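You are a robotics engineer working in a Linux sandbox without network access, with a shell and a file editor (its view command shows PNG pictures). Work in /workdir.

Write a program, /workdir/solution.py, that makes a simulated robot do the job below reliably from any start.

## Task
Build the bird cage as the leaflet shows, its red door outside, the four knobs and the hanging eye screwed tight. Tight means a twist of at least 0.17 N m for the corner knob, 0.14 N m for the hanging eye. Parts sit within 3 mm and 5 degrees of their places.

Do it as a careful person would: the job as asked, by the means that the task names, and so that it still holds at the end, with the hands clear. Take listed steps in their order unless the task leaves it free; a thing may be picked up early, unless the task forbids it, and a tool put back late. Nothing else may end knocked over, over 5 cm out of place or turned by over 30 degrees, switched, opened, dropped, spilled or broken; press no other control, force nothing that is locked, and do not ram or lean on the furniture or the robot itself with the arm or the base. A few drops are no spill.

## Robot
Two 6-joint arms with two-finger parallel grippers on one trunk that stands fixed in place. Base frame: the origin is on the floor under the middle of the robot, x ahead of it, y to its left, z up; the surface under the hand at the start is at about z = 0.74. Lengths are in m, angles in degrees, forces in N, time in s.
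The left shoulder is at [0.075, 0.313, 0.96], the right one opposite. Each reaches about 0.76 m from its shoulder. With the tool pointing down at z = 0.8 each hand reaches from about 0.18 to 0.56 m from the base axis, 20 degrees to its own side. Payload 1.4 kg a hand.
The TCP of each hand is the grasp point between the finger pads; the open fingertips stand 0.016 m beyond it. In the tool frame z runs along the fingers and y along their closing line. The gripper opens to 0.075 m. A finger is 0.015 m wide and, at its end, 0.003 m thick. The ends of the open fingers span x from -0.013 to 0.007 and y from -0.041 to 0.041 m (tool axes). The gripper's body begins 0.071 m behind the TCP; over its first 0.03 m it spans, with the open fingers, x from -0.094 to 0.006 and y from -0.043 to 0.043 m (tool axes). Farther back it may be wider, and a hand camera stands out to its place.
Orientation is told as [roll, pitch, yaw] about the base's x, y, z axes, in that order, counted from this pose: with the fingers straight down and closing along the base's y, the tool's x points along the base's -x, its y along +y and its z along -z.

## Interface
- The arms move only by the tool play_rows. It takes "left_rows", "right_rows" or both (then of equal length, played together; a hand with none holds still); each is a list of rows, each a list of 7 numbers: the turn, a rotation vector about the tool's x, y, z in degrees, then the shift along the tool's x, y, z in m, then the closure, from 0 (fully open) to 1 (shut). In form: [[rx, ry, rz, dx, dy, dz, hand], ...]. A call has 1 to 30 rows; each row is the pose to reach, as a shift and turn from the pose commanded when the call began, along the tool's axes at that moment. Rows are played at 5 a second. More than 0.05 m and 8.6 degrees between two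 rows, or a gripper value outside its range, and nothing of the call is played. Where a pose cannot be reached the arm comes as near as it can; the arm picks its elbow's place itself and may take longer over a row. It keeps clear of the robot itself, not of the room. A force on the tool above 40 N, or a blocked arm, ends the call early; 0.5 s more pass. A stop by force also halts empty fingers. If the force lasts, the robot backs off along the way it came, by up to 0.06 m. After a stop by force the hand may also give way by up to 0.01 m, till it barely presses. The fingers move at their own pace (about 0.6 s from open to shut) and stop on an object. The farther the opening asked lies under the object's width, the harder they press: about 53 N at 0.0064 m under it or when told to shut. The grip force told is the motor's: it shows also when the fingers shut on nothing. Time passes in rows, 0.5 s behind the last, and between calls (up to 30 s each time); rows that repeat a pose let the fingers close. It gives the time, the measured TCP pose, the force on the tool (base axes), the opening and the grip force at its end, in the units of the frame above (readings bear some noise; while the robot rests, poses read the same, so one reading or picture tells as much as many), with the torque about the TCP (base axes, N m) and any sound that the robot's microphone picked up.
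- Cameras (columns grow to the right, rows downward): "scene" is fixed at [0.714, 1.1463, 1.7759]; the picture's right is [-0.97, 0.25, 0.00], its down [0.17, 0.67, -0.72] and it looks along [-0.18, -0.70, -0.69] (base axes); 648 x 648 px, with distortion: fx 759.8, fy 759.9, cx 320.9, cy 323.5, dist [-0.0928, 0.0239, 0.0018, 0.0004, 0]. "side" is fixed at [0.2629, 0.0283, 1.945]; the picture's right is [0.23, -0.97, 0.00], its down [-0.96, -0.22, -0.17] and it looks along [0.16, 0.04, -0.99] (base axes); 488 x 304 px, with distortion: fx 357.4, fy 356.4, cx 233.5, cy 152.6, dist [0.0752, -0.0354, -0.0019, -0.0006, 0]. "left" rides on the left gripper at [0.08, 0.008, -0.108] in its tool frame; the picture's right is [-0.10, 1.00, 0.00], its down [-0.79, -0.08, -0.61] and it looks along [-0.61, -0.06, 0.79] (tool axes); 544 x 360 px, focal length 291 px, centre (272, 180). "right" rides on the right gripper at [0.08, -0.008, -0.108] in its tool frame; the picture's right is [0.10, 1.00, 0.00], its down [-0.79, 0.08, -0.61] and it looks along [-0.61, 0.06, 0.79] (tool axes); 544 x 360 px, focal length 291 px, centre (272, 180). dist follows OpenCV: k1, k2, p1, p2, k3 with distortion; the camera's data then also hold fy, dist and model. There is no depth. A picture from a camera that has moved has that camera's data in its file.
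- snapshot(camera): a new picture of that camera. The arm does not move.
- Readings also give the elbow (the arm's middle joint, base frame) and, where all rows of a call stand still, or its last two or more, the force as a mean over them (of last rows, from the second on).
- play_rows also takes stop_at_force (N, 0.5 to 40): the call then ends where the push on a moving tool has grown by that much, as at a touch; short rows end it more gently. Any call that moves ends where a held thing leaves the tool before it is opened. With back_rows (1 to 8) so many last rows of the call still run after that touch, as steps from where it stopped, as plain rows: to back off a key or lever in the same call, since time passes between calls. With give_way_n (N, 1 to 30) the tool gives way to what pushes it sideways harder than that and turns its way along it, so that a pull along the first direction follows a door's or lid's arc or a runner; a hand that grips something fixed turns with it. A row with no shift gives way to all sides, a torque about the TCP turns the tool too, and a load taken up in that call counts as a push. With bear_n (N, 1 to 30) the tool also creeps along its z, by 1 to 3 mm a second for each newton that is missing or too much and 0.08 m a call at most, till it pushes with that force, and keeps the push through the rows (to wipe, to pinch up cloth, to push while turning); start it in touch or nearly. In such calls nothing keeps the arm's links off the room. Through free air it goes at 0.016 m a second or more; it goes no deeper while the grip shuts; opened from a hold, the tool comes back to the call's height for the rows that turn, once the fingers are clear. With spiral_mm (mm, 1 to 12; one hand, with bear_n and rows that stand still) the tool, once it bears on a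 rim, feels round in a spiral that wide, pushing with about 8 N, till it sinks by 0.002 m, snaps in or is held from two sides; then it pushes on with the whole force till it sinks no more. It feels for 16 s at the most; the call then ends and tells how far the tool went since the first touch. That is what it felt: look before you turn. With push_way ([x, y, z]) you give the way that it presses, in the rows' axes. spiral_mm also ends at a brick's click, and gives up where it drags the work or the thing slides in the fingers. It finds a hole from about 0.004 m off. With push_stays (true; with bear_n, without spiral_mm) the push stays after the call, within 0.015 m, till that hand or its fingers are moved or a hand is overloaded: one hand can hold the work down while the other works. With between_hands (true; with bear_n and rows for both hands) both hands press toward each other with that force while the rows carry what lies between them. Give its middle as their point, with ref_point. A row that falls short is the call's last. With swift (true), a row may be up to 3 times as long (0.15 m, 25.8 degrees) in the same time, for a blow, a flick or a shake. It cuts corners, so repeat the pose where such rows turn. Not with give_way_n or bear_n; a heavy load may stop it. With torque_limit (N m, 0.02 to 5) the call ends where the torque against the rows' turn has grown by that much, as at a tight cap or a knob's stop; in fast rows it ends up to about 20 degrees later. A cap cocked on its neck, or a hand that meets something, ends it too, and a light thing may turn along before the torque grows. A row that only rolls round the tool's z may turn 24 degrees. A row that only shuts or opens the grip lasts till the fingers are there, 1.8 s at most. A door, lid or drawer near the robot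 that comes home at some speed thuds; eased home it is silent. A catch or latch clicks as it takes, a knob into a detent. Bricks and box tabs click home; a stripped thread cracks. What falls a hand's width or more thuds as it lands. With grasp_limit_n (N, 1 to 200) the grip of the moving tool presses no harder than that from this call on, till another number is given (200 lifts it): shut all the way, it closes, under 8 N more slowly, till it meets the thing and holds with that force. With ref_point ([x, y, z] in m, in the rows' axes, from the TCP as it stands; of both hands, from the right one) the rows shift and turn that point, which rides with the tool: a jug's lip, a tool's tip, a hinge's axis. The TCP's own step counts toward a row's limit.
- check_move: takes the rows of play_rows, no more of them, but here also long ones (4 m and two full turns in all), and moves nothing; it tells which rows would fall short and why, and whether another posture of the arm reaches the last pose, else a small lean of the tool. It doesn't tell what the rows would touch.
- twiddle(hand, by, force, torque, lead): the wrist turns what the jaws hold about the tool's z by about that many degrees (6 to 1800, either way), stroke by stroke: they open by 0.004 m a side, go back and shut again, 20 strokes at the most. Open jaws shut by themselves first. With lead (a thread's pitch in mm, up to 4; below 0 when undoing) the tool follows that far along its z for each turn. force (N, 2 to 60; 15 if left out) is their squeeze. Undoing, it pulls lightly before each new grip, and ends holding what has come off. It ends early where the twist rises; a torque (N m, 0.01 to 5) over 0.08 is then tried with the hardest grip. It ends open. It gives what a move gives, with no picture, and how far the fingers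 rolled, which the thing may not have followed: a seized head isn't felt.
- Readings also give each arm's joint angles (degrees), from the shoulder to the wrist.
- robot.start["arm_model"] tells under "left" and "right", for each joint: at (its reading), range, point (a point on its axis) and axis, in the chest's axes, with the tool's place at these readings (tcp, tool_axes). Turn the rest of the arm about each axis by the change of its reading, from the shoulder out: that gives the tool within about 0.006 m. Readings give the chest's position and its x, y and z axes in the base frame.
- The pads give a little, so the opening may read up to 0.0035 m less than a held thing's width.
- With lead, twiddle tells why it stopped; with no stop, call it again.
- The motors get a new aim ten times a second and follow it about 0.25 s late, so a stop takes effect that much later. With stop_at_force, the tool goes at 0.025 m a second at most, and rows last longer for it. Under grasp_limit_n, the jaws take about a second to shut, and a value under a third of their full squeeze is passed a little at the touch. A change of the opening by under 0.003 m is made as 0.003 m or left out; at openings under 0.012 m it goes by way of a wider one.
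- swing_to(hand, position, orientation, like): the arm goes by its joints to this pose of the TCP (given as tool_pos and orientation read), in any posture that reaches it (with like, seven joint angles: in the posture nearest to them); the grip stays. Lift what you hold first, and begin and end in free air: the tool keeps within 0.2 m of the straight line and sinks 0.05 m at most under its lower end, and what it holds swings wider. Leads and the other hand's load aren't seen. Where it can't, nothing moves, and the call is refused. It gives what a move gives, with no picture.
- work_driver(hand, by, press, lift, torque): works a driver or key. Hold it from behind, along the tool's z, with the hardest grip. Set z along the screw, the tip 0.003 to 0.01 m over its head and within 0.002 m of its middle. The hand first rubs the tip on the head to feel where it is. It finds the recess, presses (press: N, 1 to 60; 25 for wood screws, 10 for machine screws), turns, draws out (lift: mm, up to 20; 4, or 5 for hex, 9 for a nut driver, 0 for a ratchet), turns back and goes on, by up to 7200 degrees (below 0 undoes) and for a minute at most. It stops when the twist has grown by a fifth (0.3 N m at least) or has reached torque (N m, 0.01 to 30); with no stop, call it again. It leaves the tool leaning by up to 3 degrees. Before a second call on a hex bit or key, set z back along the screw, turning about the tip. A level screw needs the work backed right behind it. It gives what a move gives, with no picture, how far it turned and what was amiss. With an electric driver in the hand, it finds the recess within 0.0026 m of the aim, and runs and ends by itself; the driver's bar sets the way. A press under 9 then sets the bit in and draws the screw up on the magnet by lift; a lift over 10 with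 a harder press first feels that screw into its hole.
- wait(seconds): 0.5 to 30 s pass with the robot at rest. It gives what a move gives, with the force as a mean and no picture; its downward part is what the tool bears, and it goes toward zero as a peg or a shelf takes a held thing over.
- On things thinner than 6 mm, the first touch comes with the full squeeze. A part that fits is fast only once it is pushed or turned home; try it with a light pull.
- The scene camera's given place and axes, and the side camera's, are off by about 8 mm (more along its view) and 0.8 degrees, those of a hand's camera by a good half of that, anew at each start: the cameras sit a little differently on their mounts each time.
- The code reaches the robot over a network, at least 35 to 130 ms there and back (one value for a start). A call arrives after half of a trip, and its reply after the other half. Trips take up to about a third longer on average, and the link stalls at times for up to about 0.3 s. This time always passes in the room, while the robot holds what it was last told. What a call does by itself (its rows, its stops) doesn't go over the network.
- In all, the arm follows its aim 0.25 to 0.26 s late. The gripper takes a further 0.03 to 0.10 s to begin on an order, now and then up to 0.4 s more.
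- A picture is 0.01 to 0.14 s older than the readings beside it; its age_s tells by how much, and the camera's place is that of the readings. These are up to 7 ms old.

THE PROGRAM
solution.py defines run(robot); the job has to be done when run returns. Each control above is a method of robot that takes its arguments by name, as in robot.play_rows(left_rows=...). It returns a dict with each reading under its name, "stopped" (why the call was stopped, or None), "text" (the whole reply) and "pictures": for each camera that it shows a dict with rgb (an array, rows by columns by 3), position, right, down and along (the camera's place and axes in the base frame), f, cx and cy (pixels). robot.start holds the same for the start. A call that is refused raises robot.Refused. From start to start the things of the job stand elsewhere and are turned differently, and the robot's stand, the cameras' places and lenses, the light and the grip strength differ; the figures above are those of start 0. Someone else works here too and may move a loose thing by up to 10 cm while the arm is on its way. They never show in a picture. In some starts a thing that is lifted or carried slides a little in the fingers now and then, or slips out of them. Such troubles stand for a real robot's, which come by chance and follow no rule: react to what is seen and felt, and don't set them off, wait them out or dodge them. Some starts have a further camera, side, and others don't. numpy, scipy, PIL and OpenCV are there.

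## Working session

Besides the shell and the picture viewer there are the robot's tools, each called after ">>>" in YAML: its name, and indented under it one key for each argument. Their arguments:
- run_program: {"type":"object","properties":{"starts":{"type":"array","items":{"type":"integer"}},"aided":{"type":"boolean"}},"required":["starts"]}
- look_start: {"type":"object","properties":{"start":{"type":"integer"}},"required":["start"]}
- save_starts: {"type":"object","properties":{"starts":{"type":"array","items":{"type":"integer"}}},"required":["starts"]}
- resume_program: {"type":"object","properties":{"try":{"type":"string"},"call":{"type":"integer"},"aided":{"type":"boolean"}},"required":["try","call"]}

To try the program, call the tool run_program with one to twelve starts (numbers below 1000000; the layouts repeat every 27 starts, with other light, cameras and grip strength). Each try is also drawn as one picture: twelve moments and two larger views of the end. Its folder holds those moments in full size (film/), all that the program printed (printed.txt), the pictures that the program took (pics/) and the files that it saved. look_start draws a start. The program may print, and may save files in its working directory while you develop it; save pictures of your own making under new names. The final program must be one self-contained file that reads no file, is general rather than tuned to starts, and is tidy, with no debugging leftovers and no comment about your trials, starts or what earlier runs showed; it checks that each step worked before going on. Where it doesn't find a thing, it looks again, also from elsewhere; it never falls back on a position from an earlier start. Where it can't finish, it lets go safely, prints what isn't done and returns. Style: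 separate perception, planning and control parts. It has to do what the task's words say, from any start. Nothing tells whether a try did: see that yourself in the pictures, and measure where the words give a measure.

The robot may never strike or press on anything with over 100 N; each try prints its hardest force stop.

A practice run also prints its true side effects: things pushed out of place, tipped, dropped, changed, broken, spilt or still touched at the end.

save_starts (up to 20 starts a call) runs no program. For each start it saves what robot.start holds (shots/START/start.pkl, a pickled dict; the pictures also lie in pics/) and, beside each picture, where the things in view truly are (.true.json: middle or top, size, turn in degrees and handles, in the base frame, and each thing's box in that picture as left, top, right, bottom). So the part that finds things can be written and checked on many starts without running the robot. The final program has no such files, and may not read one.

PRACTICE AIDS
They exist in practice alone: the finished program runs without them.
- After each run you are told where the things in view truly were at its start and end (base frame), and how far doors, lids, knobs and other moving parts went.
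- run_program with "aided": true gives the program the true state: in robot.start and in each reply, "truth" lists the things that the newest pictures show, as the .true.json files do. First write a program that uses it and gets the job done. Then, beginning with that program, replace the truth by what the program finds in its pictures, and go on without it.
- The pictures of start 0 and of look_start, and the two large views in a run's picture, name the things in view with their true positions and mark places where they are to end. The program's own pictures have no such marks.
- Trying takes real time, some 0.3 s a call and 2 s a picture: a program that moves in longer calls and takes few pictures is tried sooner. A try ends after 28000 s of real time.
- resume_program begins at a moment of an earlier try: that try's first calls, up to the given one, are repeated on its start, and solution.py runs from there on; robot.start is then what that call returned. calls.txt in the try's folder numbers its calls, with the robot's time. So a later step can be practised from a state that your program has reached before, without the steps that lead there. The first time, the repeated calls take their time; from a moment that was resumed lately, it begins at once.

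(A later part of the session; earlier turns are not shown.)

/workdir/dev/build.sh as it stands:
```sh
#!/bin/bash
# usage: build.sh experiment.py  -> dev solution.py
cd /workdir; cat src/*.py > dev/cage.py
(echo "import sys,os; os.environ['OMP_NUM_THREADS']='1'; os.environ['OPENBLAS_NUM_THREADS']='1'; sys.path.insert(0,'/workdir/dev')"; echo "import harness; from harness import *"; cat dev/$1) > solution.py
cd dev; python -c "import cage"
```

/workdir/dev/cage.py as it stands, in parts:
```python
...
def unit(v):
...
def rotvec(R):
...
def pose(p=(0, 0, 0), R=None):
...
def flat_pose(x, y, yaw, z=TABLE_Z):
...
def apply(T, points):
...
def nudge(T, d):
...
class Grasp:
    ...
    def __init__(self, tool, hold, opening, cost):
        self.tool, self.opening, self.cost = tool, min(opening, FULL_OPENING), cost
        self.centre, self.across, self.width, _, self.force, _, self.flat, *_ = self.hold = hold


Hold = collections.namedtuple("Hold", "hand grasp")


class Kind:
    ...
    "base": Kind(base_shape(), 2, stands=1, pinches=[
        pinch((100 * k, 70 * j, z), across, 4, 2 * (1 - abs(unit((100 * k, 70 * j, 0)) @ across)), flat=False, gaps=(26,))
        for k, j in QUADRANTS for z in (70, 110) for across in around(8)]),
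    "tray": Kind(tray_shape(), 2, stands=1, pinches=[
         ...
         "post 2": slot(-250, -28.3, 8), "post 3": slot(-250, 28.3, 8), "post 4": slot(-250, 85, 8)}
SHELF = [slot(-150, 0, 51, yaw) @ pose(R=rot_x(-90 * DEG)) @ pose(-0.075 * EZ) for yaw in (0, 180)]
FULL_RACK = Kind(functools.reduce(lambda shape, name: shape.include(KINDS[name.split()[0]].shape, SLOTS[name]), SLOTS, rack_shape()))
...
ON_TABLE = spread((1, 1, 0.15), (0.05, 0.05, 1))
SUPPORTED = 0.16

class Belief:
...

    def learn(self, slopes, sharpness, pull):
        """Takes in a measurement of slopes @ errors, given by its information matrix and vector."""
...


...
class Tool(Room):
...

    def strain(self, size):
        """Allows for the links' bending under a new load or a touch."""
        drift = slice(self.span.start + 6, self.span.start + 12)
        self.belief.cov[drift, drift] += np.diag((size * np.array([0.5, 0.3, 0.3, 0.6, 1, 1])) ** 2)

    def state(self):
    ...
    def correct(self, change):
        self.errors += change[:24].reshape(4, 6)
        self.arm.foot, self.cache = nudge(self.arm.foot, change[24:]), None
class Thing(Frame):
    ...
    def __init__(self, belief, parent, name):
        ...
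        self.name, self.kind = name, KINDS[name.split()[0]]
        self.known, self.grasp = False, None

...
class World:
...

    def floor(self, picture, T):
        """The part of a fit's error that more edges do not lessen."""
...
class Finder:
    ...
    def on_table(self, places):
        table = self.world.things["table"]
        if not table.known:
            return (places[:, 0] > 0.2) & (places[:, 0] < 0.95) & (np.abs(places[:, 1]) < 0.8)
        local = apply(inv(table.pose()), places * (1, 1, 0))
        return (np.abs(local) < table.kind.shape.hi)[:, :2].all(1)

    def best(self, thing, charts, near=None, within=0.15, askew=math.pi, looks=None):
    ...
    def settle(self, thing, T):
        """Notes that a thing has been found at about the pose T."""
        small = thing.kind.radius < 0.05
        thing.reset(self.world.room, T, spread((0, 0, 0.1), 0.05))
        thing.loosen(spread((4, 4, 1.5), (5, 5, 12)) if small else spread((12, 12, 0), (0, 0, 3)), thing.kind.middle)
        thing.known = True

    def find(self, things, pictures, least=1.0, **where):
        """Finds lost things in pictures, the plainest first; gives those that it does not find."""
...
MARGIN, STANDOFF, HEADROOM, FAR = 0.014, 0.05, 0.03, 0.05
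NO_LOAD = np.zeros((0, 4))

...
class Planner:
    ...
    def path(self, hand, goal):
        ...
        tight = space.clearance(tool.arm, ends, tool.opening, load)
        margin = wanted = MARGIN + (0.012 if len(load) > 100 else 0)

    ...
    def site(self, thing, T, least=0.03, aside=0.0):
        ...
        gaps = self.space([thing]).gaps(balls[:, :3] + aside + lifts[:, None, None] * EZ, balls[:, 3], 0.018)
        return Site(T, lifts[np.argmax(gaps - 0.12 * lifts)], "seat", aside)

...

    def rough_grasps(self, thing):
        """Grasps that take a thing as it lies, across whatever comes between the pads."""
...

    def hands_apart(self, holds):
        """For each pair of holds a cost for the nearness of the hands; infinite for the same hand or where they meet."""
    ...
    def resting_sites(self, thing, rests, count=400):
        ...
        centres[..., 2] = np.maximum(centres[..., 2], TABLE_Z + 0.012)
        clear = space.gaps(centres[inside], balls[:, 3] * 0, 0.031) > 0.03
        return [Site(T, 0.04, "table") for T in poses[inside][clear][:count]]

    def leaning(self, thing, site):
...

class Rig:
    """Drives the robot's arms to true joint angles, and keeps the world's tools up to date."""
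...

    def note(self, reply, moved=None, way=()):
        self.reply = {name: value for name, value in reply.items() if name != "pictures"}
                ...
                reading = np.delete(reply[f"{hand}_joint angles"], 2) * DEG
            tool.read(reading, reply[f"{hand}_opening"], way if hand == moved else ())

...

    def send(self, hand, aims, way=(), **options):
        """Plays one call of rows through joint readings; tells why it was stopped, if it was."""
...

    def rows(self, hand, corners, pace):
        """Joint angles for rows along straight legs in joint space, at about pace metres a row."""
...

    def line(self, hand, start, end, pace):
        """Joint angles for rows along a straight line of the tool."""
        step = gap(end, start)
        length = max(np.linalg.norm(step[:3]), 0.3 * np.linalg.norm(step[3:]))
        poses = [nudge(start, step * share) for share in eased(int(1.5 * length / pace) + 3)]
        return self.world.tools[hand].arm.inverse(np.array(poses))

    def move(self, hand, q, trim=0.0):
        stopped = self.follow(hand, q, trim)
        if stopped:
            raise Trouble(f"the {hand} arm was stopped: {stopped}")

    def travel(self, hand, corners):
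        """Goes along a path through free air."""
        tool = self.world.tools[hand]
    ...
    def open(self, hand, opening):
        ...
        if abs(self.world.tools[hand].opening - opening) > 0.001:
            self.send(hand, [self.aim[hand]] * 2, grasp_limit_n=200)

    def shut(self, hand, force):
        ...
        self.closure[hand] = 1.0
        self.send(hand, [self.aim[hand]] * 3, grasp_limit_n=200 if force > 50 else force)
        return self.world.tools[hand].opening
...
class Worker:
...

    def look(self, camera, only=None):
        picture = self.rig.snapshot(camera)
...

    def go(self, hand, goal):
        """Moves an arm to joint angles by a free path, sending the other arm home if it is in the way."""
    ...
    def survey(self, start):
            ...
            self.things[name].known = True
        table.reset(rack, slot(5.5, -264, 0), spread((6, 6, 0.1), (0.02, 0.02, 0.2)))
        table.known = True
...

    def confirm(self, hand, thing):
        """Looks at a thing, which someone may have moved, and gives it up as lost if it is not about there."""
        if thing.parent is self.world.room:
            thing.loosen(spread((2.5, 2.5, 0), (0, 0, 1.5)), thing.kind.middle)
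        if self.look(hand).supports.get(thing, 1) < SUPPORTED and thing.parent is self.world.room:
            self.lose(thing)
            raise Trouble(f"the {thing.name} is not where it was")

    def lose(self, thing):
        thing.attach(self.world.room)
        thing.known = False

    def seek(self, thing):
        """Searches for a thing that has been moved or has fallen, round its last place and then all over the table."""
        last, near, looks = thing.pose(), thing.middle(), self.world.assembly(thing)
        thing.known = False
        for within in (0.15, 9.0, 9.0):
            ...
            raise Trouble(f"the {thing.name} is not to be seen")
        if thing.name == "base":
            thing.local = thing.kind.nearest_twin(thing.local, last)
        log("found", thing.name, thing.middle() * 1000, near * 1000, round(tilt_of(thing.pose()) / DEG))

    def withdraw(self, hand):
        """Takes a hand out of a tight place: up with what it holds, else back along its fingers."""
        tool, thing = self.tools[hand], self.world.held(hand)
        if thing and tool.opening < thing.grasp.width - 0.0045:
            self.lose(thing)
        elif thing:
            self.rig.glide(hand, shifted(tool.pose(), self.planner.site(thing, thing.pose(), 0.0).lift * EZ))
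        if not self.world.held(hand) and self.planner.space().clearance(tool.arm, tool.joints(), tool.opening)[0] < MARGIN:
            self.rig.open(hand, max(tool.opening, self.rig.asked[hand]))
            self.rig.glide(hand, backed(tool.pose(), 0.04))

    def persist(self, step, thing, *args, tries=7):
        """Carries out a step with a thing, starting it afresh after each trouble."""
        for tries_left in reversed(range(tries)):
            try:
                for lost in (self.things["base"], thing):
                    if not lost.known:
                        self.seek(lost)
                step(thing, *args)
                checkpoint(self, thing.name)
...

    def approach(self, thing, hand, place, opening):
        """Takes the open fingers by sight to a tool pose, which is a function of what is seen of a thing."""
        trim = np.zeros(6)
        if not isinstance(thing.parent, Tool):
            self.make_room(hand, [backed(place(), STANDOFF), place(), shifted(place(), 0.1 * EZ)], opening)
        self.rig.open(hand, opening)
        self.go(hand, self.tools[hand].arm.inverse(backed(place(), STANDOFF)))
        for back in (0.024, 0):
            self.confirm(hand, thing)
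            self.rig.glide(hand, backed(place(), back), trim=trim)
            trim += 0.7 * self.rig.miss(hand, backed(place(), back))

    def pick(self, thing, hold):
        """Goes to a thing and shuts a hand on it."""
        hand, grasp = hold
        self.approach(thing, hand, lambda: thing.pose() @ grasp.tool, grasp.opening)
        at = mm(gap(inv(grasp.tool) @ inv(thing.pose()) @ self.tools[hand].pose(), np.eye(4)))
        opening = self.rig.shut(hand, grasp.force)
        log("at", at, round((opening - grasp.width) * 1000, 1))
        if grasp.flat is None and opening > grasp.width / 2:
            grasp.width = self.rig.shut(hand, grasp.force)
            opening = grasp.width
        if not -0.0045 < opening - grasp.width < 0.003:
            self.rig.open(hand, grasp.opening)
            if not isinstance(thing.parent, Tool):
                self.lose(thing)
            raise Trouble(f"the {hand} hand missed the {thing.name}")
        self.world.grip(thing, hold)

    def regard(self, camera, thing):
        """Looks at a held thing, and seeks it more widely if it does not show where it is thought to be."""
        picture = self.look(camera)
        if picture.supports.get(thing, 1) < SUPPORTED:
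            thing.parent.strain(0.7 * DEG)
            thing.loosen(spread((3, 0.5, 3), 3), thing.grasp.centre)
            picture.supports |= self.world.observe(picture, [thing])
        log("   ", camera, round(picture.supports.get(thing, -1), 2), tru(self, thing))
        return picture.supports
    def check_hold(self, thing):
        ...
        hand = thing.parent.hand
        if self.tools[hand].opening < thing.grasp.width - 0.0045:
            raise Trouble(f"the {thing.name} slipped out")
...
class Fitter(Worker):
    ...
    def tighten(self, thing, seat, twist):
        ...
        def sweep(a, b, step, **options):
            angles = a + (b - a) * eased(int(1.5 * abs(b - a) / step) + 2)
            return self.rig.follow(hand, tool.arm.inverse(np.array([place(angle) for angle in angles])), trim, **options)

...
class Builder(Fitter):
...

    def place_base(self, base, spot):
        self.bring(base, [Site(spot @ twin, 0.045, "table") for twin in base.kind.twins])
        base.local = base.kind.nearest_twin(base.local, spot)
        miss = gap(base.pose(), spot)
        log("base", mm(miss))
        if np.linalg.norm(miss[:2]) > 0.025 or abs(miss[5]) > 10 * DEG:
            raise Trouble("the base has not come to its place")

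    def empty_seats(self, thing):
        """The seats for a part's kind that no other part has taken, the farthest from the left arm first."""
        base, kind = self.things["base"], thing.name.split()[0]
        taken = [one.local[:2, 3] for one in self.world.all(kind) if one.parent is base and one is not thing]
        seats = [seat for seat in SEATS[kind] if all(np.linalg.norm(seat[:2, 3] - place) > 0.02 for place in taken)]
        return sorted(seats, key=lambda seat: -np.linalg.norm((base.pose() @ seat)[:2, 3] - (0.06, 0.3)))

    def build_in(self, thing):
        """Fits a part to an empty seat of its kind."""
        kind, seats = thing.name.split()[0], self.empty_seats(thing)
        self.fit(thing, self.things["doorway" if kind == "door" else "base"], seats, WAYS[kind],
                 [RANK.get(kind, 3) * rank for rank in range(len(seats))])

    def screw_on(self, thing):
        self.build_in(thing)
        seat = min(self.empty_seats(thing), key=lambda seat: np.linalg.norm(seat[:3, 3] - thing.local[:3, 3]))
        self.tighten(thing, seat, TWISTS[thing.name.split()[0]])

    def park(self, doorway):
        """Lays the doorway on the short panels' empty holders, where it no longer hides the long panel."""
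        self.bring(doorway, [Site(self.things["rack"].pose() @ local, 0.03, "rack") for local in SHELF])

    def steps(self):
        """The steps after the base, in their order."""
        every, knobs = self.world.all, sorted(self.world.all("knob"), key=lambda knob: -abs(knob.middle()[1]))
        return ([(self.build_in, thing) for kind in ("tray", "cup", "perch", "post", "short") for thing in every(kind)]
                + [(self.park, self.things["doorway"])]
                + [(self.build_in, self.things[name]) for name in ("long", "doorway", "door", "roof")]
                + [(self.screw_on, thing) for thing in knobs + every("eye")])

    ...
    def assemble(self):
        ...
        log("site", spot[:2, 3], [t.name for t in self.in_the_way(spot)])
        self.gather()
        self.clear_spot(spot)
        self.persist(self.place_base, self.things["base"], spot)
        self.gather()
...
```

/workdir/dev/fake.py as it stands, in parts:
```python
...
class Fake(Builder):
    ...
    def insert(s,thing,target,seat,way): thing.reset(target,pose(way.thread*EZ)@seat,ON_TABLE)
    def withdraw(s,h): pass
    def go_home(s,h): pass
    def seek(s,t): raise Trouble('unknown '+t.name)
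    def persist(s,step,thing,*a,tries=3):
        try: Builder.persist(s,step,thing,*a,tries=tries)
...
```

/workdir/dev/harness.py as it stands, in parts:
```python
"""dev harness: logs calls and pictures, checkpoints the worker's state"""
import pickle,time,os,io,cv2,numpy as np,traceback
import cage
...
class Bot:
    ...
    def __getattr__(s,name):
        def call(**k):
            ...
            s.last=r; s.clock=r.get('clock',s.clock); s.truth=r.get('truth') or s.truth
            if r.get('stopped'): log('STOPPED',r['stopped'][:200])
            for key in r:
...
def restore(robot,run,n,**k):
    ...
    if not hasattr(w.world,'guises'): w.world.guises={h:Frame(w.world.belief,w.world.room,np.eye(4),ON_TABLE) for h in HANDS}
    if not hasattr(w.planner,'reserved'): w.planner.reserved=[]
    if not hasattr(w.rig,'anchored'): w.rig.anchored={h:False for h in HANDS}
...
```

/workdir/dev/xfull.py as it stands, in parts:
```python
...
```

View /workdir/tmp/a.png

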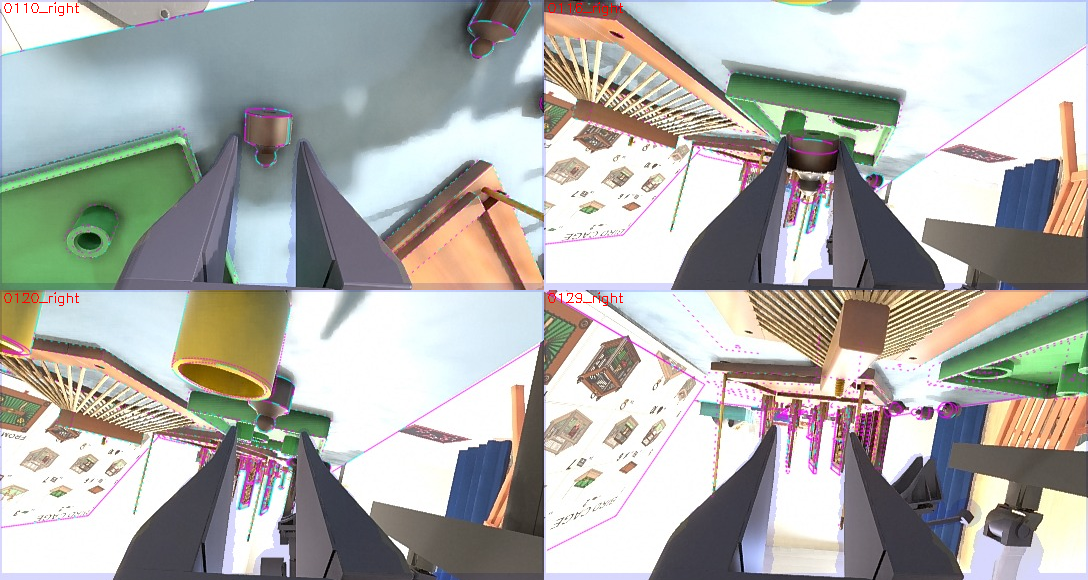

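```bash
cd /workdir/dev; cat ed.py; cat > e.py <<'E'
from ed import *
# ---- kit
sub('e_kit','''        pinch((100 * k, 70 * j, z), across, 4, 2 * (1 - abs(unit((100 * k, 70 * j, 0)) @ across)), flat=False, gaps=(26,))
        for k, j in QUADRANTS for z in (70, 110) for across in around(8)]),''','''        pinch((100 * k, 70 * j, z), across, 4.2, flat=False, gaps=(26,), depths=(2,))
        for k, j in QUADRANTS for z in (70, 110, 150) for across in around(8)]),''')
sub('e_kit','''self.flat, *_ = self.hold = hold
''','''self.flat, *_ = self.hold = hold

    def fills(self, opening):
        """Whether the part is between fingers that are shut to this opening."""
        return max(self.width - 0.0045, self.width / 4) < opening < self.width + 0.003
''')
# ---- world
sub('f_world','''    def learn(self, slopes, sharpness, pull):''','''    def save(self):
        """The present estimates, to go back to."""
        holders = self.owners + [owner.arm for owner in self.owners if isinstance(owner, Tool)]
        return self.cov.copy(), [(holder, dict(vars(holder))) for holder in holders]

    def restore(self, saved):
        self.cov = saved[0].copy()
        for holder, values in saved[1]:
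            vars(holder).update(values)

    def learn(self, slopes, sharpness, pull):''')
sub('f_world','''    def strain(self, size):
        """Allows for the links' bending under a new load or a touch."""
        drift = slice(self.span.start + 6, self.span.start + 12)
        self.belief.cov[drift, drift] += np.diag((size * np.array([0.5, 0.3, 0.3, 0.6, 1, 1])) ** 2)
''','''    def strain(self, size, lasting=0.0):
        """Allows for the links' bending under a new load or a touch, and for offsets that have been learnt amiss."""
        errors = slice(self.span.start, self.span.start + 12)
        self.belief.cov[errors, errors] += np.diag(np.outer((lasting, size), (0.5, 0.3, 0.3, 0.6, 1, 1)).ravel() ** 2)
''')
sub('f_world','self.errors += change[:24].reshape(4, 6)','self.errors = self.errors + change[:24].reshape(4, 6)')
sub('f_world','self.known, self.grasp = False, None','self.known, self.grasp, self.misses = False, None, 0')
sub('f_world','''    def floor(self, picture, T):''','''    def retry(self, picture, things, widen):
        """Fits things to a picture anew with more room for error, and keeps the outcome if they then fit much better."""
        before, saved = sum(picture.supports.get(thing, 0) for thing in things), self.belief.save()
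        widen()
        supports = self.observe(picture, things)
        log("   retry", len(things), things[0].name, round(before, 2), round(sum(supports.values()), 2))
        if sum(supports.values()) > 1.2 * before + 0.08:
            picture.supports |= supports
        else:
            self.belief.restore(saved)
            picture.place = picture.camera.pose()

    def floor(self, picture, T):''')
# ---- finder
sub('g_find','''        table = self.world.things["table"]
        if not table.known:
            return (places[:, 0] > 0.2) & (places[:, 0] < 0.95) & (np.abs(places[:, 1]) < 0.8)
        local = apply(inv(table.pose()), places * (1, 1, 0))
        return (np.abs(local) < table.kind.shape.hi)[:, :2].all(1)
''','''        """Whether places are on the table, and not under the leaflet, whose drawings look like the parts."""
        table, leaflet = self.world.things["table"], self.world.things["leaflet"]
        if not table.known:
            return (places[:, 0] > 0.2) & (places[:, 0] < 0.95) & (np.abs(places[:, 1]) < 0.8)
        x, y, _ = apply(inv(leaflet.pose()), places * (1, 1, 0)).T
        covered = leaflet.known & (x > -0.008) & (np.abs(y) < leaflet.kind.shape.hi[1] + 0.06)
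        return (np.abs(apply(inv(table.pose()), places * (1, 1, 0))) < table.kind.shape.hi)[:, :2].all(1) & ~covered
''')
sub('g_find','''        small = thing.kind.radius < 0.05
        thing.reset(self.world.room, T, spread((0, 0, 0.1), 0.05))''','''        small = thing.kind.radius < 0.05
        thing.reset(self.world.room, thing.kind.nearest_twin(T, thing.pose()), spread((0, 0, 0.1), 0.05))''')
sub('g_find','''        thing.known = True

    def find''','''        thing.known, thing.misses = True, 0

    def find''')
# ---- planner
sub('h_plan','''        return Site(T, lifts[np.argmax(gaps - 0.12 * lifts)], "seat", aside)''','''        return Site(T, lifts[np.argmax(gaps - (0.02 if len(balls) > BULKY else 0.12) * lifts)], "seat", aside)''')
sub('h_plan','(0.012 if len(load) > 100 else 0)','(0.012 if len(load) > BULKY else 0)')
sub('h_plan','NO_LOAD = np.zeros((0, 4))','NO_LOAD, BULKY = np.zeros((0, 4)), 100  # a load is a list of balls')
sub('h_plan','''        clear = space.gaps(centres[inside], balls[:, 3] * 0, 0.031) > 0.03
        return [Site(T, 0.04, "table") for T in poses[inside][clear][:count]]
''','''        poses = poses[inside][space.gaps(centres[inside], balls[:, 3] * 0, 0.031) > 0.03][:count]
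        if len(kind.balls) > len(balls) and len(poses):
            poses = poses[space.gaps(np.array([apply(T, kind.balls[:, :3]) for T in poses]), kind.balls[:, 3], 0.016) > 0.015]
        return [Site(T, 0.04, "table") for T in poses]
''')
between('h_plan','    def rough_grasps(self, thing):','    def hands_apart(','''    def carriage(self, thing, goals):
        """A hold for each hand, and the poses through which the two carry a heavy thing level to one of the goals."""
        space, start, kind, options = self.space([thing]), thing.pose(), thing.kind, []
        for goal, lift in itertools.product(goals, (0.035, 0.055, 0.09, 0.13)):
            way = np.array([start, *line(shifted(start, lift * EZ), shifted(goal, lift * EZ), 9), goal])
            gaps = space.gaps(np.array([apply(T, kind.balls[:, :3]) for T in way[1:-1]]), kind.balls[:, 3])
            if gaps.min() < 0.004 or any(option[2][-1] is goal and option[3] > MARGIN for option in options):
                continue
            for (a, left, centres), (b, right, others) in itertools.product(*(self.bearers(hand, thing, way) for hand in HANDS)):
                one, two = left.grasp.centre[:2], right.grasp.centre[:2]
                if np.linalg.norm(one - two) > 0.1 and min(cdist(*pair).min() for pair in zip(centres, others)) > 0.12:
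                    cost = a + b + 15 * np.linalg.norm(one + two) + 10 * lift + 8 * math.exp(-gaps.min() / 0.006)
                    options.append((cost, (left, right), [start, way[1], way[-2], goal], gaps.min()))
        if not options:
            raise NoWay(f"the hands cannot carry the {thing.name} to its place")
        log("carriage", *min(options, key=lambda option: option[0])[::3])
        return min(options, key=lambda option: option[0])[1:3]

    def bearers(self, hand, thing, way):
        """A few holds for each rod with which a hand can follow the base's way; each with its cost and the arm's balls on the way."""
        arm, space, found, tries = self.world.tools[hand].arm, self.space([thing]), [], collections.Counter()
        ends = [(Space(space.placed + [(thing.kind.shape, T)]), Site(T, 0.0, "table")) for T in (way[0], way[-1])]
        costs = self.reach(hand, thing.kind.grasps, [Site(T, 0.0, "air") for T in way]).max(1)
        for i in np.argsort(costs + self.rng.uniform(0, 0.5, len(costs)))[:np.isfinite(costs).sum()]:
            hold = Hold(hand, thing.kind.grasps[i])
            rod = tuple(hold.grasp.centre[:2])
            tries[rod] += 1
            if tries[rod] < 60:
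                q, cost = arm.inverse(way @ hold.grasp.tool), costs[i] + sum(self.access(near, hold, site) for near, site in ends)
                if cost < math.inf and space.clearance(arm, q, hold.grasp.opening).min() > 0.01:
                    found.append((cost, hold, arm.body(q, hold.grasp.opening)[0][:, :len(arm.balls)]))
                    tries[rod] += 12
        return found

    def rough_poses(self, points, size, count=60000):
        """Poses of a tool, at all slants that an arm can reach, with its fingers low round some points."""
        arm, limits = self.world.tools["left"].arm, np.array([1.25, math.pi, math.pi, size / 2, size / 2])
        pitch, yaw, roll, *offset = self.rng.uniform(-limits, limits, (count, 5)).T
        tools = np.tile(np.eye(4), (count, 1, 1))
        tools[:, :3, :3] = turns(2, yaw) @ turns(1, pitch) @ TOOL_DOWN @ turns(2, roll)
        tools[:, :3, 3] = points.mean(0) + np.column_stack([*offset, 0 * yaw]) - 0.006 * tools[:, :3, 2]
        tools = tools[np.abs(tools[:, 2, 1]) < 0.4]
        fingers = arm.fingers(min(2 * size + 0.01, FULL_OPENING))
        for balls, floor in ((fingers, points[:, 2].min()), (arm.balls[arm.link == 6], TABLE_Z)):
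            tools[:, 2, 3] = np.maximum(tools[:, 2, 3], floor + 0.003 - (tools[:, 2, :3] @ balls[:, :3].T - balls[:, 3]).min(1))
        efforts = [self.effort(hand, tool.arm.inverse(tools)) for hand, tool in self.world.tools.items()]
        return tools[np.isfinite(efforts).any(0) & (tools[:, 2, 3] < points[:, 2].max() + 0.008)]

    def rough_grasps(self, thing):
        """Grasps that take a thing as it lies, across whatever comes between the pads."""
        kind, arm, found = thing.kind, self.world.tools["left"].arm, []
        points = apply(thing.pose(), kind.points)
        for tool in np.vstack([self.rough_poses(points, kind.radius) for _ in range(4)])[:6000]:
            x, y, z = apply(inv(tool), points).T
            swept = (x < 0.006) & (x > 0.88 * z - 0.0175) & (z < 0.014)
            bitten, slope = y[swept & (z < 0.010)], abs(tool[2, 1])
            if len(bitten) > 0.15 * len(points) and np.ptp(y[swept]) - 0.002 < np.ptp(bitten) < FULL_OPENING - 0.009:
                tool, width = inv(thing.pose()) @ tool @ pose((bitten.max() + bitten.min()) / 2 * EY), np.ptp(bitten)
                hold = pinch(apply(tool, 0.006 * EZ) / MM, tool[:3, 1], width / MM, force=30, flat=None)
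                grasp = Grasp(tool, hold, width + 0.018, 4 * slope + 60 * abs(x.mean()) + 20 * width + 2 * (1 - len(bitten) / len(points)))
                fingers = arm.fingers(grasp.opening)
                if (kind.shape.distance(apply(tool, fingers[:, :3])) > fingers[:, 3] + 0.002).all():
                    found.append(grasp)
        return found or kind.grasps

''')
# ---- rig
sub('i_ctrl','def note(self, reply, moved=None, way=()):','def note(self, reply, ways=None):')
sub('i_ctrl','way if hand == moved else ())','(ways or {}).get(hand, ()))')
between('i_ctrl','    def send(','    def rows(','''    def send(self, aims, ways=None, **options):
        """Plays one call of rows through joint readings, given by hand; tells why it was stopped, if it was."""
        for hand, q in aims.items():
            steps = inv(self.nominal[hand].forward(self.aim[hand])) @ self.nominal[hand].forward(np.array(q))
            options[f"{hand}_rows"] = [[*(rotvec(step[:3, :3]) / DEG).tolist(), *step[:3, 3].tolist(), float(self.closure[hand])]
                                       for step in steps]
        reply = self.robot.play_rows(**options)
        self.note(reply, ways)
        astray = reply["stopped"] or any("out of reach" in name for name in reply)
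        for hand, q in aims.items():
            self.aim[hand] = self.world.tools[hand].reading if astray else q[-1]
            self.anchored[hand] &= not astray
        return reply["stopped"]

    def lead(self, hand, q, trim):
        """For rows of true joint angles, what the joints are to read and the aims that lead them there against their friction."""
        tool = self.world.tools[hand]
        headings, lashes = [self.heading[hand]], [tool.lash]
        for step in np.diff(np.vstack([tool.joints(), q]), axis=0):
            headings.append(np.clip(headings[-1] + step / (0.2 * DEG), -1, 1))
            lashes.append(np.clip(lashes[-1] + step / (0.3 * DEG), -1, 1))
        readings, self.heading[hand] = tool.readings_at(q, np.array(lashes[1:])), headings[-1]
        return readings, np.clip(readings + FRICTION_LAG * headings[1:] + trim, LIMITS[:, 0] + 0.2 * DEG, LIMITS[:, 1] - 0.2 * DEG)

    def follow(self, rows, trim=0.0, **options):
        """Goes through rows of true joint angles, given by hand; tells why it was stopped, if it was."""
        if np.isnan(list(rows.values())).any():
            raise Trouble(f"the {' or '.join(rows)} arm cannot reach")
        led = {hand: self.lead(hand, q, trim) for hand, q in rows.items()}
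        for first in range(0, len(next(iter(rows.values()))), 30):
            ways, aims = ({hand: pair[k][first:first + 30] for hand, pair in led.items()} for k in (0, 1))
            stopped = self.send(aims, ways, **options)
            if stopped:
                self.heading |= {hand: np.zeros(6) for hand in rows}
                return stopped
        return None

''')
sub('i_ctrl','''    def line(self, hand, start, end, pace):
        """Joint angles for rows along a straight line of the tool."""
        step = gap(end, start)
        length = max(np.linalg.norm(step[:3]), 0.3 * np.linalg.norm(step[3:]))
        poses = [nudge(start, step * share) for share in eased(int(1.5 * length / pace) + 3)]
        return self.world.tools[hand].arm.inverse(np.array(poses))

    def move(self, hand, q, trim=0.0):
        stopped = self.follow(hand, q, trim)
''','''    def line(self, hand, start, end, pace):
        """Joint angles for rows along a straight line of the tool."""
        return self.world.tools[hand].arm.inverse(paced(start, end, pace))

    def bear(self, holds, start, end, pace):
        """Moves a thing that both hands hold from one pose to another."""
        way = paced(start, end, pace)
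        stopped = self.follow({hand: self.world.tools[hand].arm.inverse(way @ grasp.tool) for hand, grasp in holds})
        if stopped:
            raise Trouble(f"the arms were stopped: {stopped}")

    def move(self, hand, q, trim=0.0):
        stopped = self.follow({hand: q}, trim)
''')
sub('i_ctrl','''class Rig:''','''def paced(start, end, pace):
    """Poses for rows along a straight line, at about pace metres a row."""
    step = gap(end, start)
    length = max(np.linalg.norm(step[:3]), 0.3 * np.linalg.norm(step[3:]))
    return np.array([nudge(start, step * share) for share in eased(int(1.5 * length / pace) + 3)])


class Rig:''')
sub('i_ctrl','self.send(hand, [self.aim[hand]] * 2,','self.send({hand: [self.aim[hand]] * 2},')
sub('i_ctrl','self.send(hand, [self.aim[hand]] * 3,','self.send({hand: [self.aim[hand]] * 3},')
sub('k_fit','self.rig.follow(hand, tool.arm.inverse(np.array([place(angle) for angle in angles])), trim, **options)','self.rig.follow({hand: tool.arm.inverse(np.array([place(angle) for angle in angles]))}, trim, **options)')
# ---- worker
between('j_job','    def look(','    def go(self','''    def look(self, camera):
        """Takes a picture and fits to it what is known; where little fits, the arm's calibration is put in doubt."""
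        picture = self.rig.snapshot(camera)
        picture.supports = self.world.observe(picture)
        standing = [thing for thing in picture.supports if thing.line()[-1].parent is self.world.room]
        if camera in HANDS and len(standing) > 2 and np.mean([picture.supports[thing] for thing in standing]) < 0.24:
            self.world.retry(picture, standing, lambda: self.tools[camera].strain(0.8 * DEG, 0.6 * DEG))
        if max(picture.supports.values(), default=0) > PLAIN:
            for thing in standing:
                thing.misses = thing.misses + 1 if picture.supports[thing] < SUPPORTED / 2.5 else 0
        return picture

''')
sub('f_world','SUPPORTED = 0.16','SUPPORTED, PLAIN = 0.16, 0.33  # shares of a thing\'s edges that a picture has to show')
sub('j_job','table.reset(rack, slot(5.5, -264, 0), spread((6, 6, 0.1), (0.02, 0.02, 0.2)))','table.reset(rack, TABLE_FROM_RACK, spread((1.5, 1.5, 0.1), (0.02, 0.02, 0.1)))')
sub('e_kit','SHELF = [','TABLE_FROM_RACK = slot(5, -265, 0)\nSHELF = [')
between('j_job','    def confirm(','    def lose(','''    def confirm(self, hand, thing):
        """Looks at a thing, which someone may have moved, and gives it up as lost if it is nowhere near."""
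        if thing.parent is not self.world.room:
            self.look(hand)
            return
        thing.loosen(spread((2.5, 2.5, 0), (0, 0, 1.5)), thing.kind.middle)
        picture, near, looks = self.look(hand), thing.middle(), self.world.assembly(thing)
        for widen in (lambda: thing.loosen(spread((8, 8, 1), (2, 2, 12)), thing.kind.middle),
                      lambda: self.finder.find([thing], [picture], 2.0, near=near, within=0.11, looks=looks)):
            if picture.supports.get(thing, 1) < PLAIN:
                self.world.retry(picture, self.world.family(thing), widen)
        if picture.supports.get(thing, 1) < 1.3 * SUPPORTED:
            self.lose(thing)
            raise Trouble(f"the {thing.name} is not where it was")

''')
sub('j_job','''        last, near, looks = thing.pose(), thing.middle(), self.world.assembly(thing)
''','''        near, looks = thing.middle(), self.world.assembly(thing)
''')
sub('j_job','''        if thing.name == "base":
            thing.local = thing.kind.nearest_twin(thing.local, last)
''','')
between('j_job','    def withdraw(','    def persist(','''    def withdraw(self, hand):
        """Takes a hand out of a tight place: up with what it holds, else by the freest way."""
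        tool, thing = self.tools[hand], self.world.held(hand)
        if thing and not thing.grasp.fills(tool.opening):
            self.lose(thing)
        elif thing:
            self.rig.glide(hand, shifted(tool.pose(), self.planner.site(thing, thing.pose(), 0.0).lift * EZ))
        space, T = self.planner.space(arm=other(hand)), tool.pose()
        if not self.world.held(hand) and space.clearance(tool.arm, tool.joints(), tool.opening)[0] < MARGIN:
            self.rig.open(hand, max(tool.opening, self.rig.asked[hand]))
            ends = [T] + [shifted(backed(T, back), up * EZ) for back, up in ((0.04, 0), (0.03, 0.03), (0, 0.04))]
            gaps = [np.nan_to_num(space.clearance(tool.arm, tool.arm.inverse(line(T, end, 8)), tool.opening), nan=-1.0) for end in ends]
            self.rig.glide(hand, ends[np.argmax([row.mean() + 3 * row.min() for row in gaps])])

''')
sub('j_job','''                for lost in (self.things["base"], thing):
                    if not lost.known:
                        self.seek(lost)
''','''                self.catch_up(thing)
''')
sub('j_job','''    def persist(''','''    def catch_up(self, needed):
        """Seeks the loose things that pictures have failed to show, and the cage and a needed thing if they are lost."""
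        for thing in self.things.values():
            if thing.known and thing.misses > 1 and thing.parent is self.world.room and thing.kind.pinches:
                with contextlib.suppress(Trouble):
                    self.seek(thing)
        for thing in (self.things["base"], needed):
            if not thing.known:
                self.seek(thing)

    def persist(''')
between('j_job','    def approach(','    def regard(','''    def approach(self, thing, hand, place, opening):
        """Takes the open fingers by sight to a tool pose, which is a function of what is seen of a thing."""
        tool, trim, planned = self.tools[hand], np.zeros(6), place()
        if not isinstance(thing.parent, Tool):
            self.make_room(hand, [backed(planned, STANDOFF), planned, shifted(planned, 0.1 * EZ)], opening)
        self.rig.open(hand, opening)
        self.go(hand, tool.arm.inverse(backed(planned, STANDOFF)))
        for back in (0.024, 0):
            self.confirm(hand, thing)
            move, q = gap(place(), planned), tool.arm.inverse(line(tool.pose(), place(), 4)[1:])
            if (np.linalg.norm(move[:3]) > 0.016 or np.linalg.norm(move[3:]) > 20 * DEG
                    or not self.planner.space([thing]).clearance(tool.arm, q, opening).min() > -0.002):
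                raise Trouble(f"the {thing.name} is not as it was thought to be")
            self.rig.glide(hand, backed(place(), back), trim=trim)
            trim += 0.7 * self.rig.miss(hand, backed(place(), back))

    def pick(self, thing, hold):
        """Goes to a thing and shuts a hand on it."""
        hand, grasp = hold
        self.approach(thing, hand, lambda: thing.pose() @ grasp.tool, grasp.opening)
        at = mm(gap(inv(grasp.tool) @ inv(thing.pose()) @ self.tools[hand].pose(), np.eye(4)))
        opening = self.rig.shut(hand, grasp.force)
        log("at", at, round((opening - grasp.width) * 1000, 1))
        if grasp.flat is None and opening > grasp.width / 2:
            opening = grasp.width = self.rig.shut(hand, grasp.force)
        if not grasp.fills(opening):
            self.rig.open(hand, grasp.opening)
            if not isinstance(thing.parent, Tool):
                self.lose(thing)
            raise Trouble(f"the {hand} hand missed the {thing.name}")
        self.world.grip(thing, hold)

''')
between('j_job','        picture = self.look(camera)\n        if picture.supports.get(thing, 1) < SUPPORTED:','        log("   ", camera','''        picture = self.look(camera)
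        for size in (3, 9):
            if picture.supports.get(thing, 1) < 0.8 * PLAIN:
                self.world.retry(picture, [thing], lambda: (thing.parent.strain(0.7 * DEG), thing.loosen(
                    spread((size, 0.5, size), (3, 1.5 * size, 3)), thing.grasp.centre)))
''')
sub('j_job','if self.tools[hand].opening < thing.grasp.width - 0.0045:','if not thing.grasp.fills(self.tools[hand].opening):')
between('l_job','    def place_base(','    def empty_seats(','''    def place_base(self, base, spot):
        """Carries the base to its spot, with a hand on each of two rods."""
        holds, way = self.planner.carriage(base, [spot @ twin for twin in base.kind.twins])
        for hand, grasp in holds:
            self.approach(base, hand, lambda: base.pose() @ grasp.tool, grasp.opening)
        if not all([grasp.fills(self.rig.shut(hand, grasp.force)) for hand, grasp in holds]):
            raise Trouble("a hand missed the base")
        try:
            for start, end in zip((base.pose(), *way[1:-1]), way[1:-1]):
                self.rig.bear(holds, start, end, 0.014)
        finally:
            hand, grasp = holds[0]
            over = self.tools[hand].pose() @ inv(grasp.tool) if self.rig.reply["stopped"] else way[-2]
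            base.reset(self.world.room, flat_pose(*over[:2, 3], yaw_of(over)), spread((5, 5, 0.1), (0.05, 0.05, 3)))
            self.rig.bear(holds, over, shifted(base.pose(), -0.002 * EZ), 0.008)
            for hand, grasp in holds:
                self.rig.open(hand, grasp.opening)
        for hand, grasp in holds:
            self.let_go(hand, grasp.opening)
        for hand in HANDS:
            self.confirm(hand, base)
        self.turn_round(base, spot)
        miss = gap(base.pose(), spot)
        log("base", mm(miss), tru(self, base))
        if np.linalg.norm(miss[:2]) > 0.02 or abs(miss[5]) > 8 * DEG:
            raise Trouble("the base has not come to its place")

    def turn_round(self, base, spot):
        """Names the base's two like ends so that it is turned as its spot is."""
        fitted = self.world.family(base)[1:]
        for thing in fitted:
            thing.attach(self.world.room)
        base.local = base.kind.nearest_twin(base.local, spot)
        for thing in fitted:
            thing.attach(base)

''')
sub('l_job','''        self.gather()
        self.clear_spot(spot)
        self.persist(self.place_base''','''        self.gather()
        self.clear_spot(spot)
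        self.persist(self.place_base''')
E
python e.py; grep -n "lag(" ../src/*.py; cat fake.py
```

```text
def sub(f,a,b):
    f='/workdir/src/'+f; s=open(f).read(); assert s.count(a)==1,(f,a,s.count(a)); open(f,'w').write(s.replace(a,b))
def between(f,a,b,new):
    """replaces from a up to (not including) b"""
    f='/workdir/src/'+f; s=open(f).read(); assert s.count(a)==1,(f,a,s.count(a)); i=s.index(a); j=s.index(b,i+len(a)) if b else len(s); open(f,'w').write(s[:i]+new+s[j:])
../src/i_ctrl.py:76:        lag(hand, aims, tool.reading, headings, tool, self.world.held(hand))
"""plans the whole job offline from survey checkpoints: fake.py run ..."""
from env import *
OUT=[]
cage.checkpoint=lambda *a:0; cage.mm=mm; cage.show=show; cage.tru=lambda *a:''
def lg(*a):
    if a[0]=='site': OUT.append(f'{a[1]}')
    if a[0]=='route' and (a[3].count('>')!=1 or a[2]>7) and a[2]<99: OUT.append(f'{a[1]} {a[2]} {a[3]}')
cage.log=lg
class Fake(Builder):
    def bring(s,thing,goals,liking=0.0,rough=False):
        legs=s.planner.route(thing,goals,liking,rough)
        if rough: OUT.append('(rough)')
        if legs is None:
            s.__class__=Builder; dump((s,thing,goals,liking),f'/tmp/nr_{s.tag}_{thing.name.replace(" ","")}.pkl'); s.__class__=Fake
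            raise NoWay('no route '+thing.name)
        site=legs[-1][1]; thing.reset(s.world.room,site.pose if site.rest is None else site.rest,ON_TABLE); return site
    def insert(s,thing,target,seat,way): thing.reset(target,pose(way.thread*EZ)@seat,ON_TABLE)
    def withdraw(s,h): pass
    def go_home(s,h): pass
    def seek(s,t): raise Trouble('unknown '+t.name)
    def persist(s,step,thing,*a,tries=3):
        try: Builder.persist(s,step,thing,*a,tries=tries)
        except Trouble as t:
            if tries<3: raise
            OUT.append('FAIL '+thing.name); thing.known=False
    def tighten(s,thing,seat,twist):
        h,a,sw=s.planner.strokes(thing,s.things['base'].pose()@seat); s.sw.append(f"{h.hand[0]}{sw/DEG:.0f}"); thing.local=seat
if __name__=='__main__':
  for run in sys.argv[1:]:
    d=glob.glob(f'/workdir/runs/{run}*')[0]; f=min((f for f in glob.glob(d+'/ck/[0-9]*.pkl')),key=lambda f:int(f.split('/')[-1][:-4]))
    w=undump(f); w.__class__=Fake; w.sw=[]; w.tag=d.split('start')[-1]; OUT.clear(); t0=time.time(); w.planner.reserved=[]
    w.assemble()
    import re
    print(w.tag,f'{time.time()-t0:.0f}s',' '.join(w.sw),'|',re.sub(r'\[-?\d+,-?\d+,-?\d+\]','',';'.join(OUT).replace('>seat','').replace("'",'').replace('knob ','k').replace('>table','>T')),flush=True)Traceback (most recent call last):
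  File "/workdir/dev/e.py", line 3, in <module>
    sub('e_kit','''        pinch((100 * k, 70 * j, z), across, 4, 2 * (1 - abs(unit((100 * k, 70 * j, 0)) @ across)), flat=False, gaps=(26,))
    ~~~^^^^^^^^^^^^^^^^^^^^^^^^^^^^^^^^^^^^^^^^^^^^^^^^^^^^^^^^^^^^^^^^^^^^^^^^^^^^^^^^^^^^^^^^^^^^^^^^^^^^^^^^^^^^^^^^^^^^^^^^^^^^^^^^^^^^^^
            for k, j in QUADRANTS for z in (70, 110) for across in around(8)]),''','''        pinch((100 * k, 70 * j, z), across, 4.2, flat=False, gaps=(26,), depths=(2,))
            ^^^^^^^^^^^^^^^^^^^^^^^^^^^^^^^^^^^^^^^^^^^^^^^^^^^^^^^^^^^^^^^^^^^^^^^^^^^^^^^^^^^^^^^^^^^^^^^^^^^^^^^^^^^^^^^^^^^^^^^^^^^^^^^^^^^^^^^^^^^^^^^^^^^^^^^^^^^^^^^
            for k, j in QUADRANTS for z in (70, 110, 150) for across in around(8)]),''')
            ^^^^^^^^^^^^^^^^^^^^^^^^^^^^^^^^^^^^^^^^^^^^^^^^^^^^^^^^^^^^^^^^^^^^^^^^^^^^
  File "/workdir/dev/ed.py", line 2, in sub
    f='/workdir/src/'+f; s=open(f).read(); assert s.count(a)==1,(f,a,s.count(a)); open(f,'w').write(s.replace(a,b))
                           ~~~~^^^
FileNotFoundError: [Errno 2] No such file or directory: '/workdir/src/e_kit'
```

```bash
cd /workdir/dev; sed -i "s#f='/workdir/src/'+f;#f='/workdir/src/'+f.replace('.py','')+'.py';#" ed.py; python e.py; cat > e.py <<'E'
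from ed import *
between('l_job','    def turn_round(','    def empty_seats(','')
sub('l_job','        self.turn_round(base, spot)\n','        base.local = base.kind.nearest_twin(base.local, spot)\n')
E
python e.py; python - <<'E'
import re
s=open('/workdir/dev/fake.py').read()
s=s.replace("    def withdraw(s,h): pass","""    def place_base(s,base,spot):
        holds,way=s.planner.carriage(base,[spot@t for t in base.kind.twins]); base.reset(s.world.room,spot,ON_TABLE)
        OUT.append('B'+' '.join(f"{h.hand[0]}{(h.grasp.centre*100).round().astype(int)}p{math.degrees(math.acos(-h.grasp.tool[2,2])):.0f}" for h in holds)+f' up{(way[1][2,3]-way[0][2,3])*1e3:.0f}')
    def catch_up(s,t):
        if not t.known: raise Trouble('unknown '+t.name)
    def withdraw(s,h): pass""")
s=s.replace("    if a[0]=='site'","    if a[0]=='carriage': OUT.append(f'c{a[1]:.1f}')\n    if a[0]=='site'")
open('/workdir/dev/fake.py','w').write(s)
s=open('/workdir/dev/harness.py').read()
s=s.replace("            if r.get('stopped'):","            moved(s,r)\n            if r.get('stopped'):")
s+='''
SEEN={}
def moved(b,r):
    """logs things that the truth shows at a new place"""
    t=r.get('truth')
    if not t: return
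    t=t['things'] if isinstance(t,dict) else t
    w=next((f.frame.f_locals['self'] for f in inspect.stack(0) if isinstance(f.frame.f_locals.get('self'),Worker)),None)
    held=[x.middle() for x in w.known() if isinstance(x.parent,Tool)] if 0 else [x.middle() for x in w.world.known() if isinstance(x.parent,Tool)] if w else []
    for o in t:
        k=NAMES.get(o['name']); c=np.array(o['centre'])
        if not k or any(np.linalg.norm(c-h)<.02 for h in held): continue
        old=SEEN.setdefault(k,[]); d=min((np.linalg.norm(c-p) for p in old),default=0)
        if d>.0025 and w and w.planner.surveyed:
            e=min((np.linalg.norm(c-x.middle()) for x in w.world.all(k) if x.known),default=9)
            if e>.012 or k=='base': log('MOVED',k,c*1000,o['yaw'],o['tilt'],'from estimate',round(e*1000))
        if d>.0025 or not old: old.append(c)
'''
s=s.replace("import pickle,time","import inspect,pickle,time").replace("    if not hasattr(w.planner,'reserved')","    for t in w.things.values(): vars(t).setdefault('misses',0)\n    if not hasattr(w.planner,'reserved')")
open('/workdir/dev/harness.py','w').write(s)
E
./build.sh xfull.py; (timeout 560 python fake.py 035_start27 035_start29 034_start41 034_start36 & timeout 560 python fake.py 035_start30 034_start42 034_start35 034_start37; wait) 2>&1 | cut -c1-700
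```

```text
27 23s l60 r120 r60 l110 l90 | [0.4 0. ];c1.7;Bl[10  7 15]p45 r[-10  -7  15]p60 up35;door 8.1 lp94>air rp30;k3 5.2 lp30>T lp75;eye 9.1 rp49>T;(rough)
29 28s l60 r70 l120 r130 l90 | [ 0.4 -0. ];c2.6;Bl[-10  -7  11]p60 r[10  7 15]p30 up35;short 2 9.0 lp51>air rp60;door 6.1 lp90>air rp15
30 69s r80 l60 r160 l110 r90 | [0.4 0. ];(rough);(rough);c1.1;Bl[10  7 15]p45 r[-10  -7  15]p60 up35;k1 9.8 lp51>T;(rough);short 2 8.2 lp50>air rp60;door 7.5 lp85>air rp30;k4 10.8 lp30>T lp60;eye 6.8 rp19>T rp75
41 42s r70 l60 l100 r150 l90 | [0.4  0.02];k2 8.3 lp46>T;(rough);c0.9;Bl[10  7 15]p45 r[-10  -7  15]p60 up35;door 8.8 lp45>T;(rough);door 6.6 lp56>air rp0;k3 7.5 lp45>T rp75;eye 12.4 rp66>air lp90
42 40s l60 r70 r160 l110 l90 | [0.4 0. ];k4 9.7 lp45>T rp49>T;c1.4;Bl[10  7 15]p45 r[-10  -7  15]p45 up35;(rough);(rough);FAIL door;k1 6.8 lp45>T rp75;k3 6.2 rp30>T rp75;eye 12.4 rp19>T rp11>T rp75
35 17s l50 r140 l110 r70 r90 | [0.4 0. ];c1.0;Bl[-10  -7  15]p45 r[10  7 15]p60 up35;door 6.1 lp78>air rp15;k1 8.8 lp15>T lp90;k4 7.1 lp30>T rp60
37 21s r70 l50 r160 l110 r90 | [ 0.41 -0.03];c1.7;Bl[10  7 15]p60 r[-10  -7  15]p60 up35;short 2 9.8 lp75>air rp45;door 5.8 lp56>air rp45;eye 8.8 rp50>T;(rough);eye 12.5 rp98>air lp45
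36 54s l60 r80 l110 r160 r90 | [0.4 0. ];(rough);(rough);c1.1;Bl[-10  -7  15]p30 r[10  7 15]p60 up35;k2 9.4 lp46>T;(rough);short 2 8.1 lp44>air rp45;door 7.2 lp76>air rp15
```

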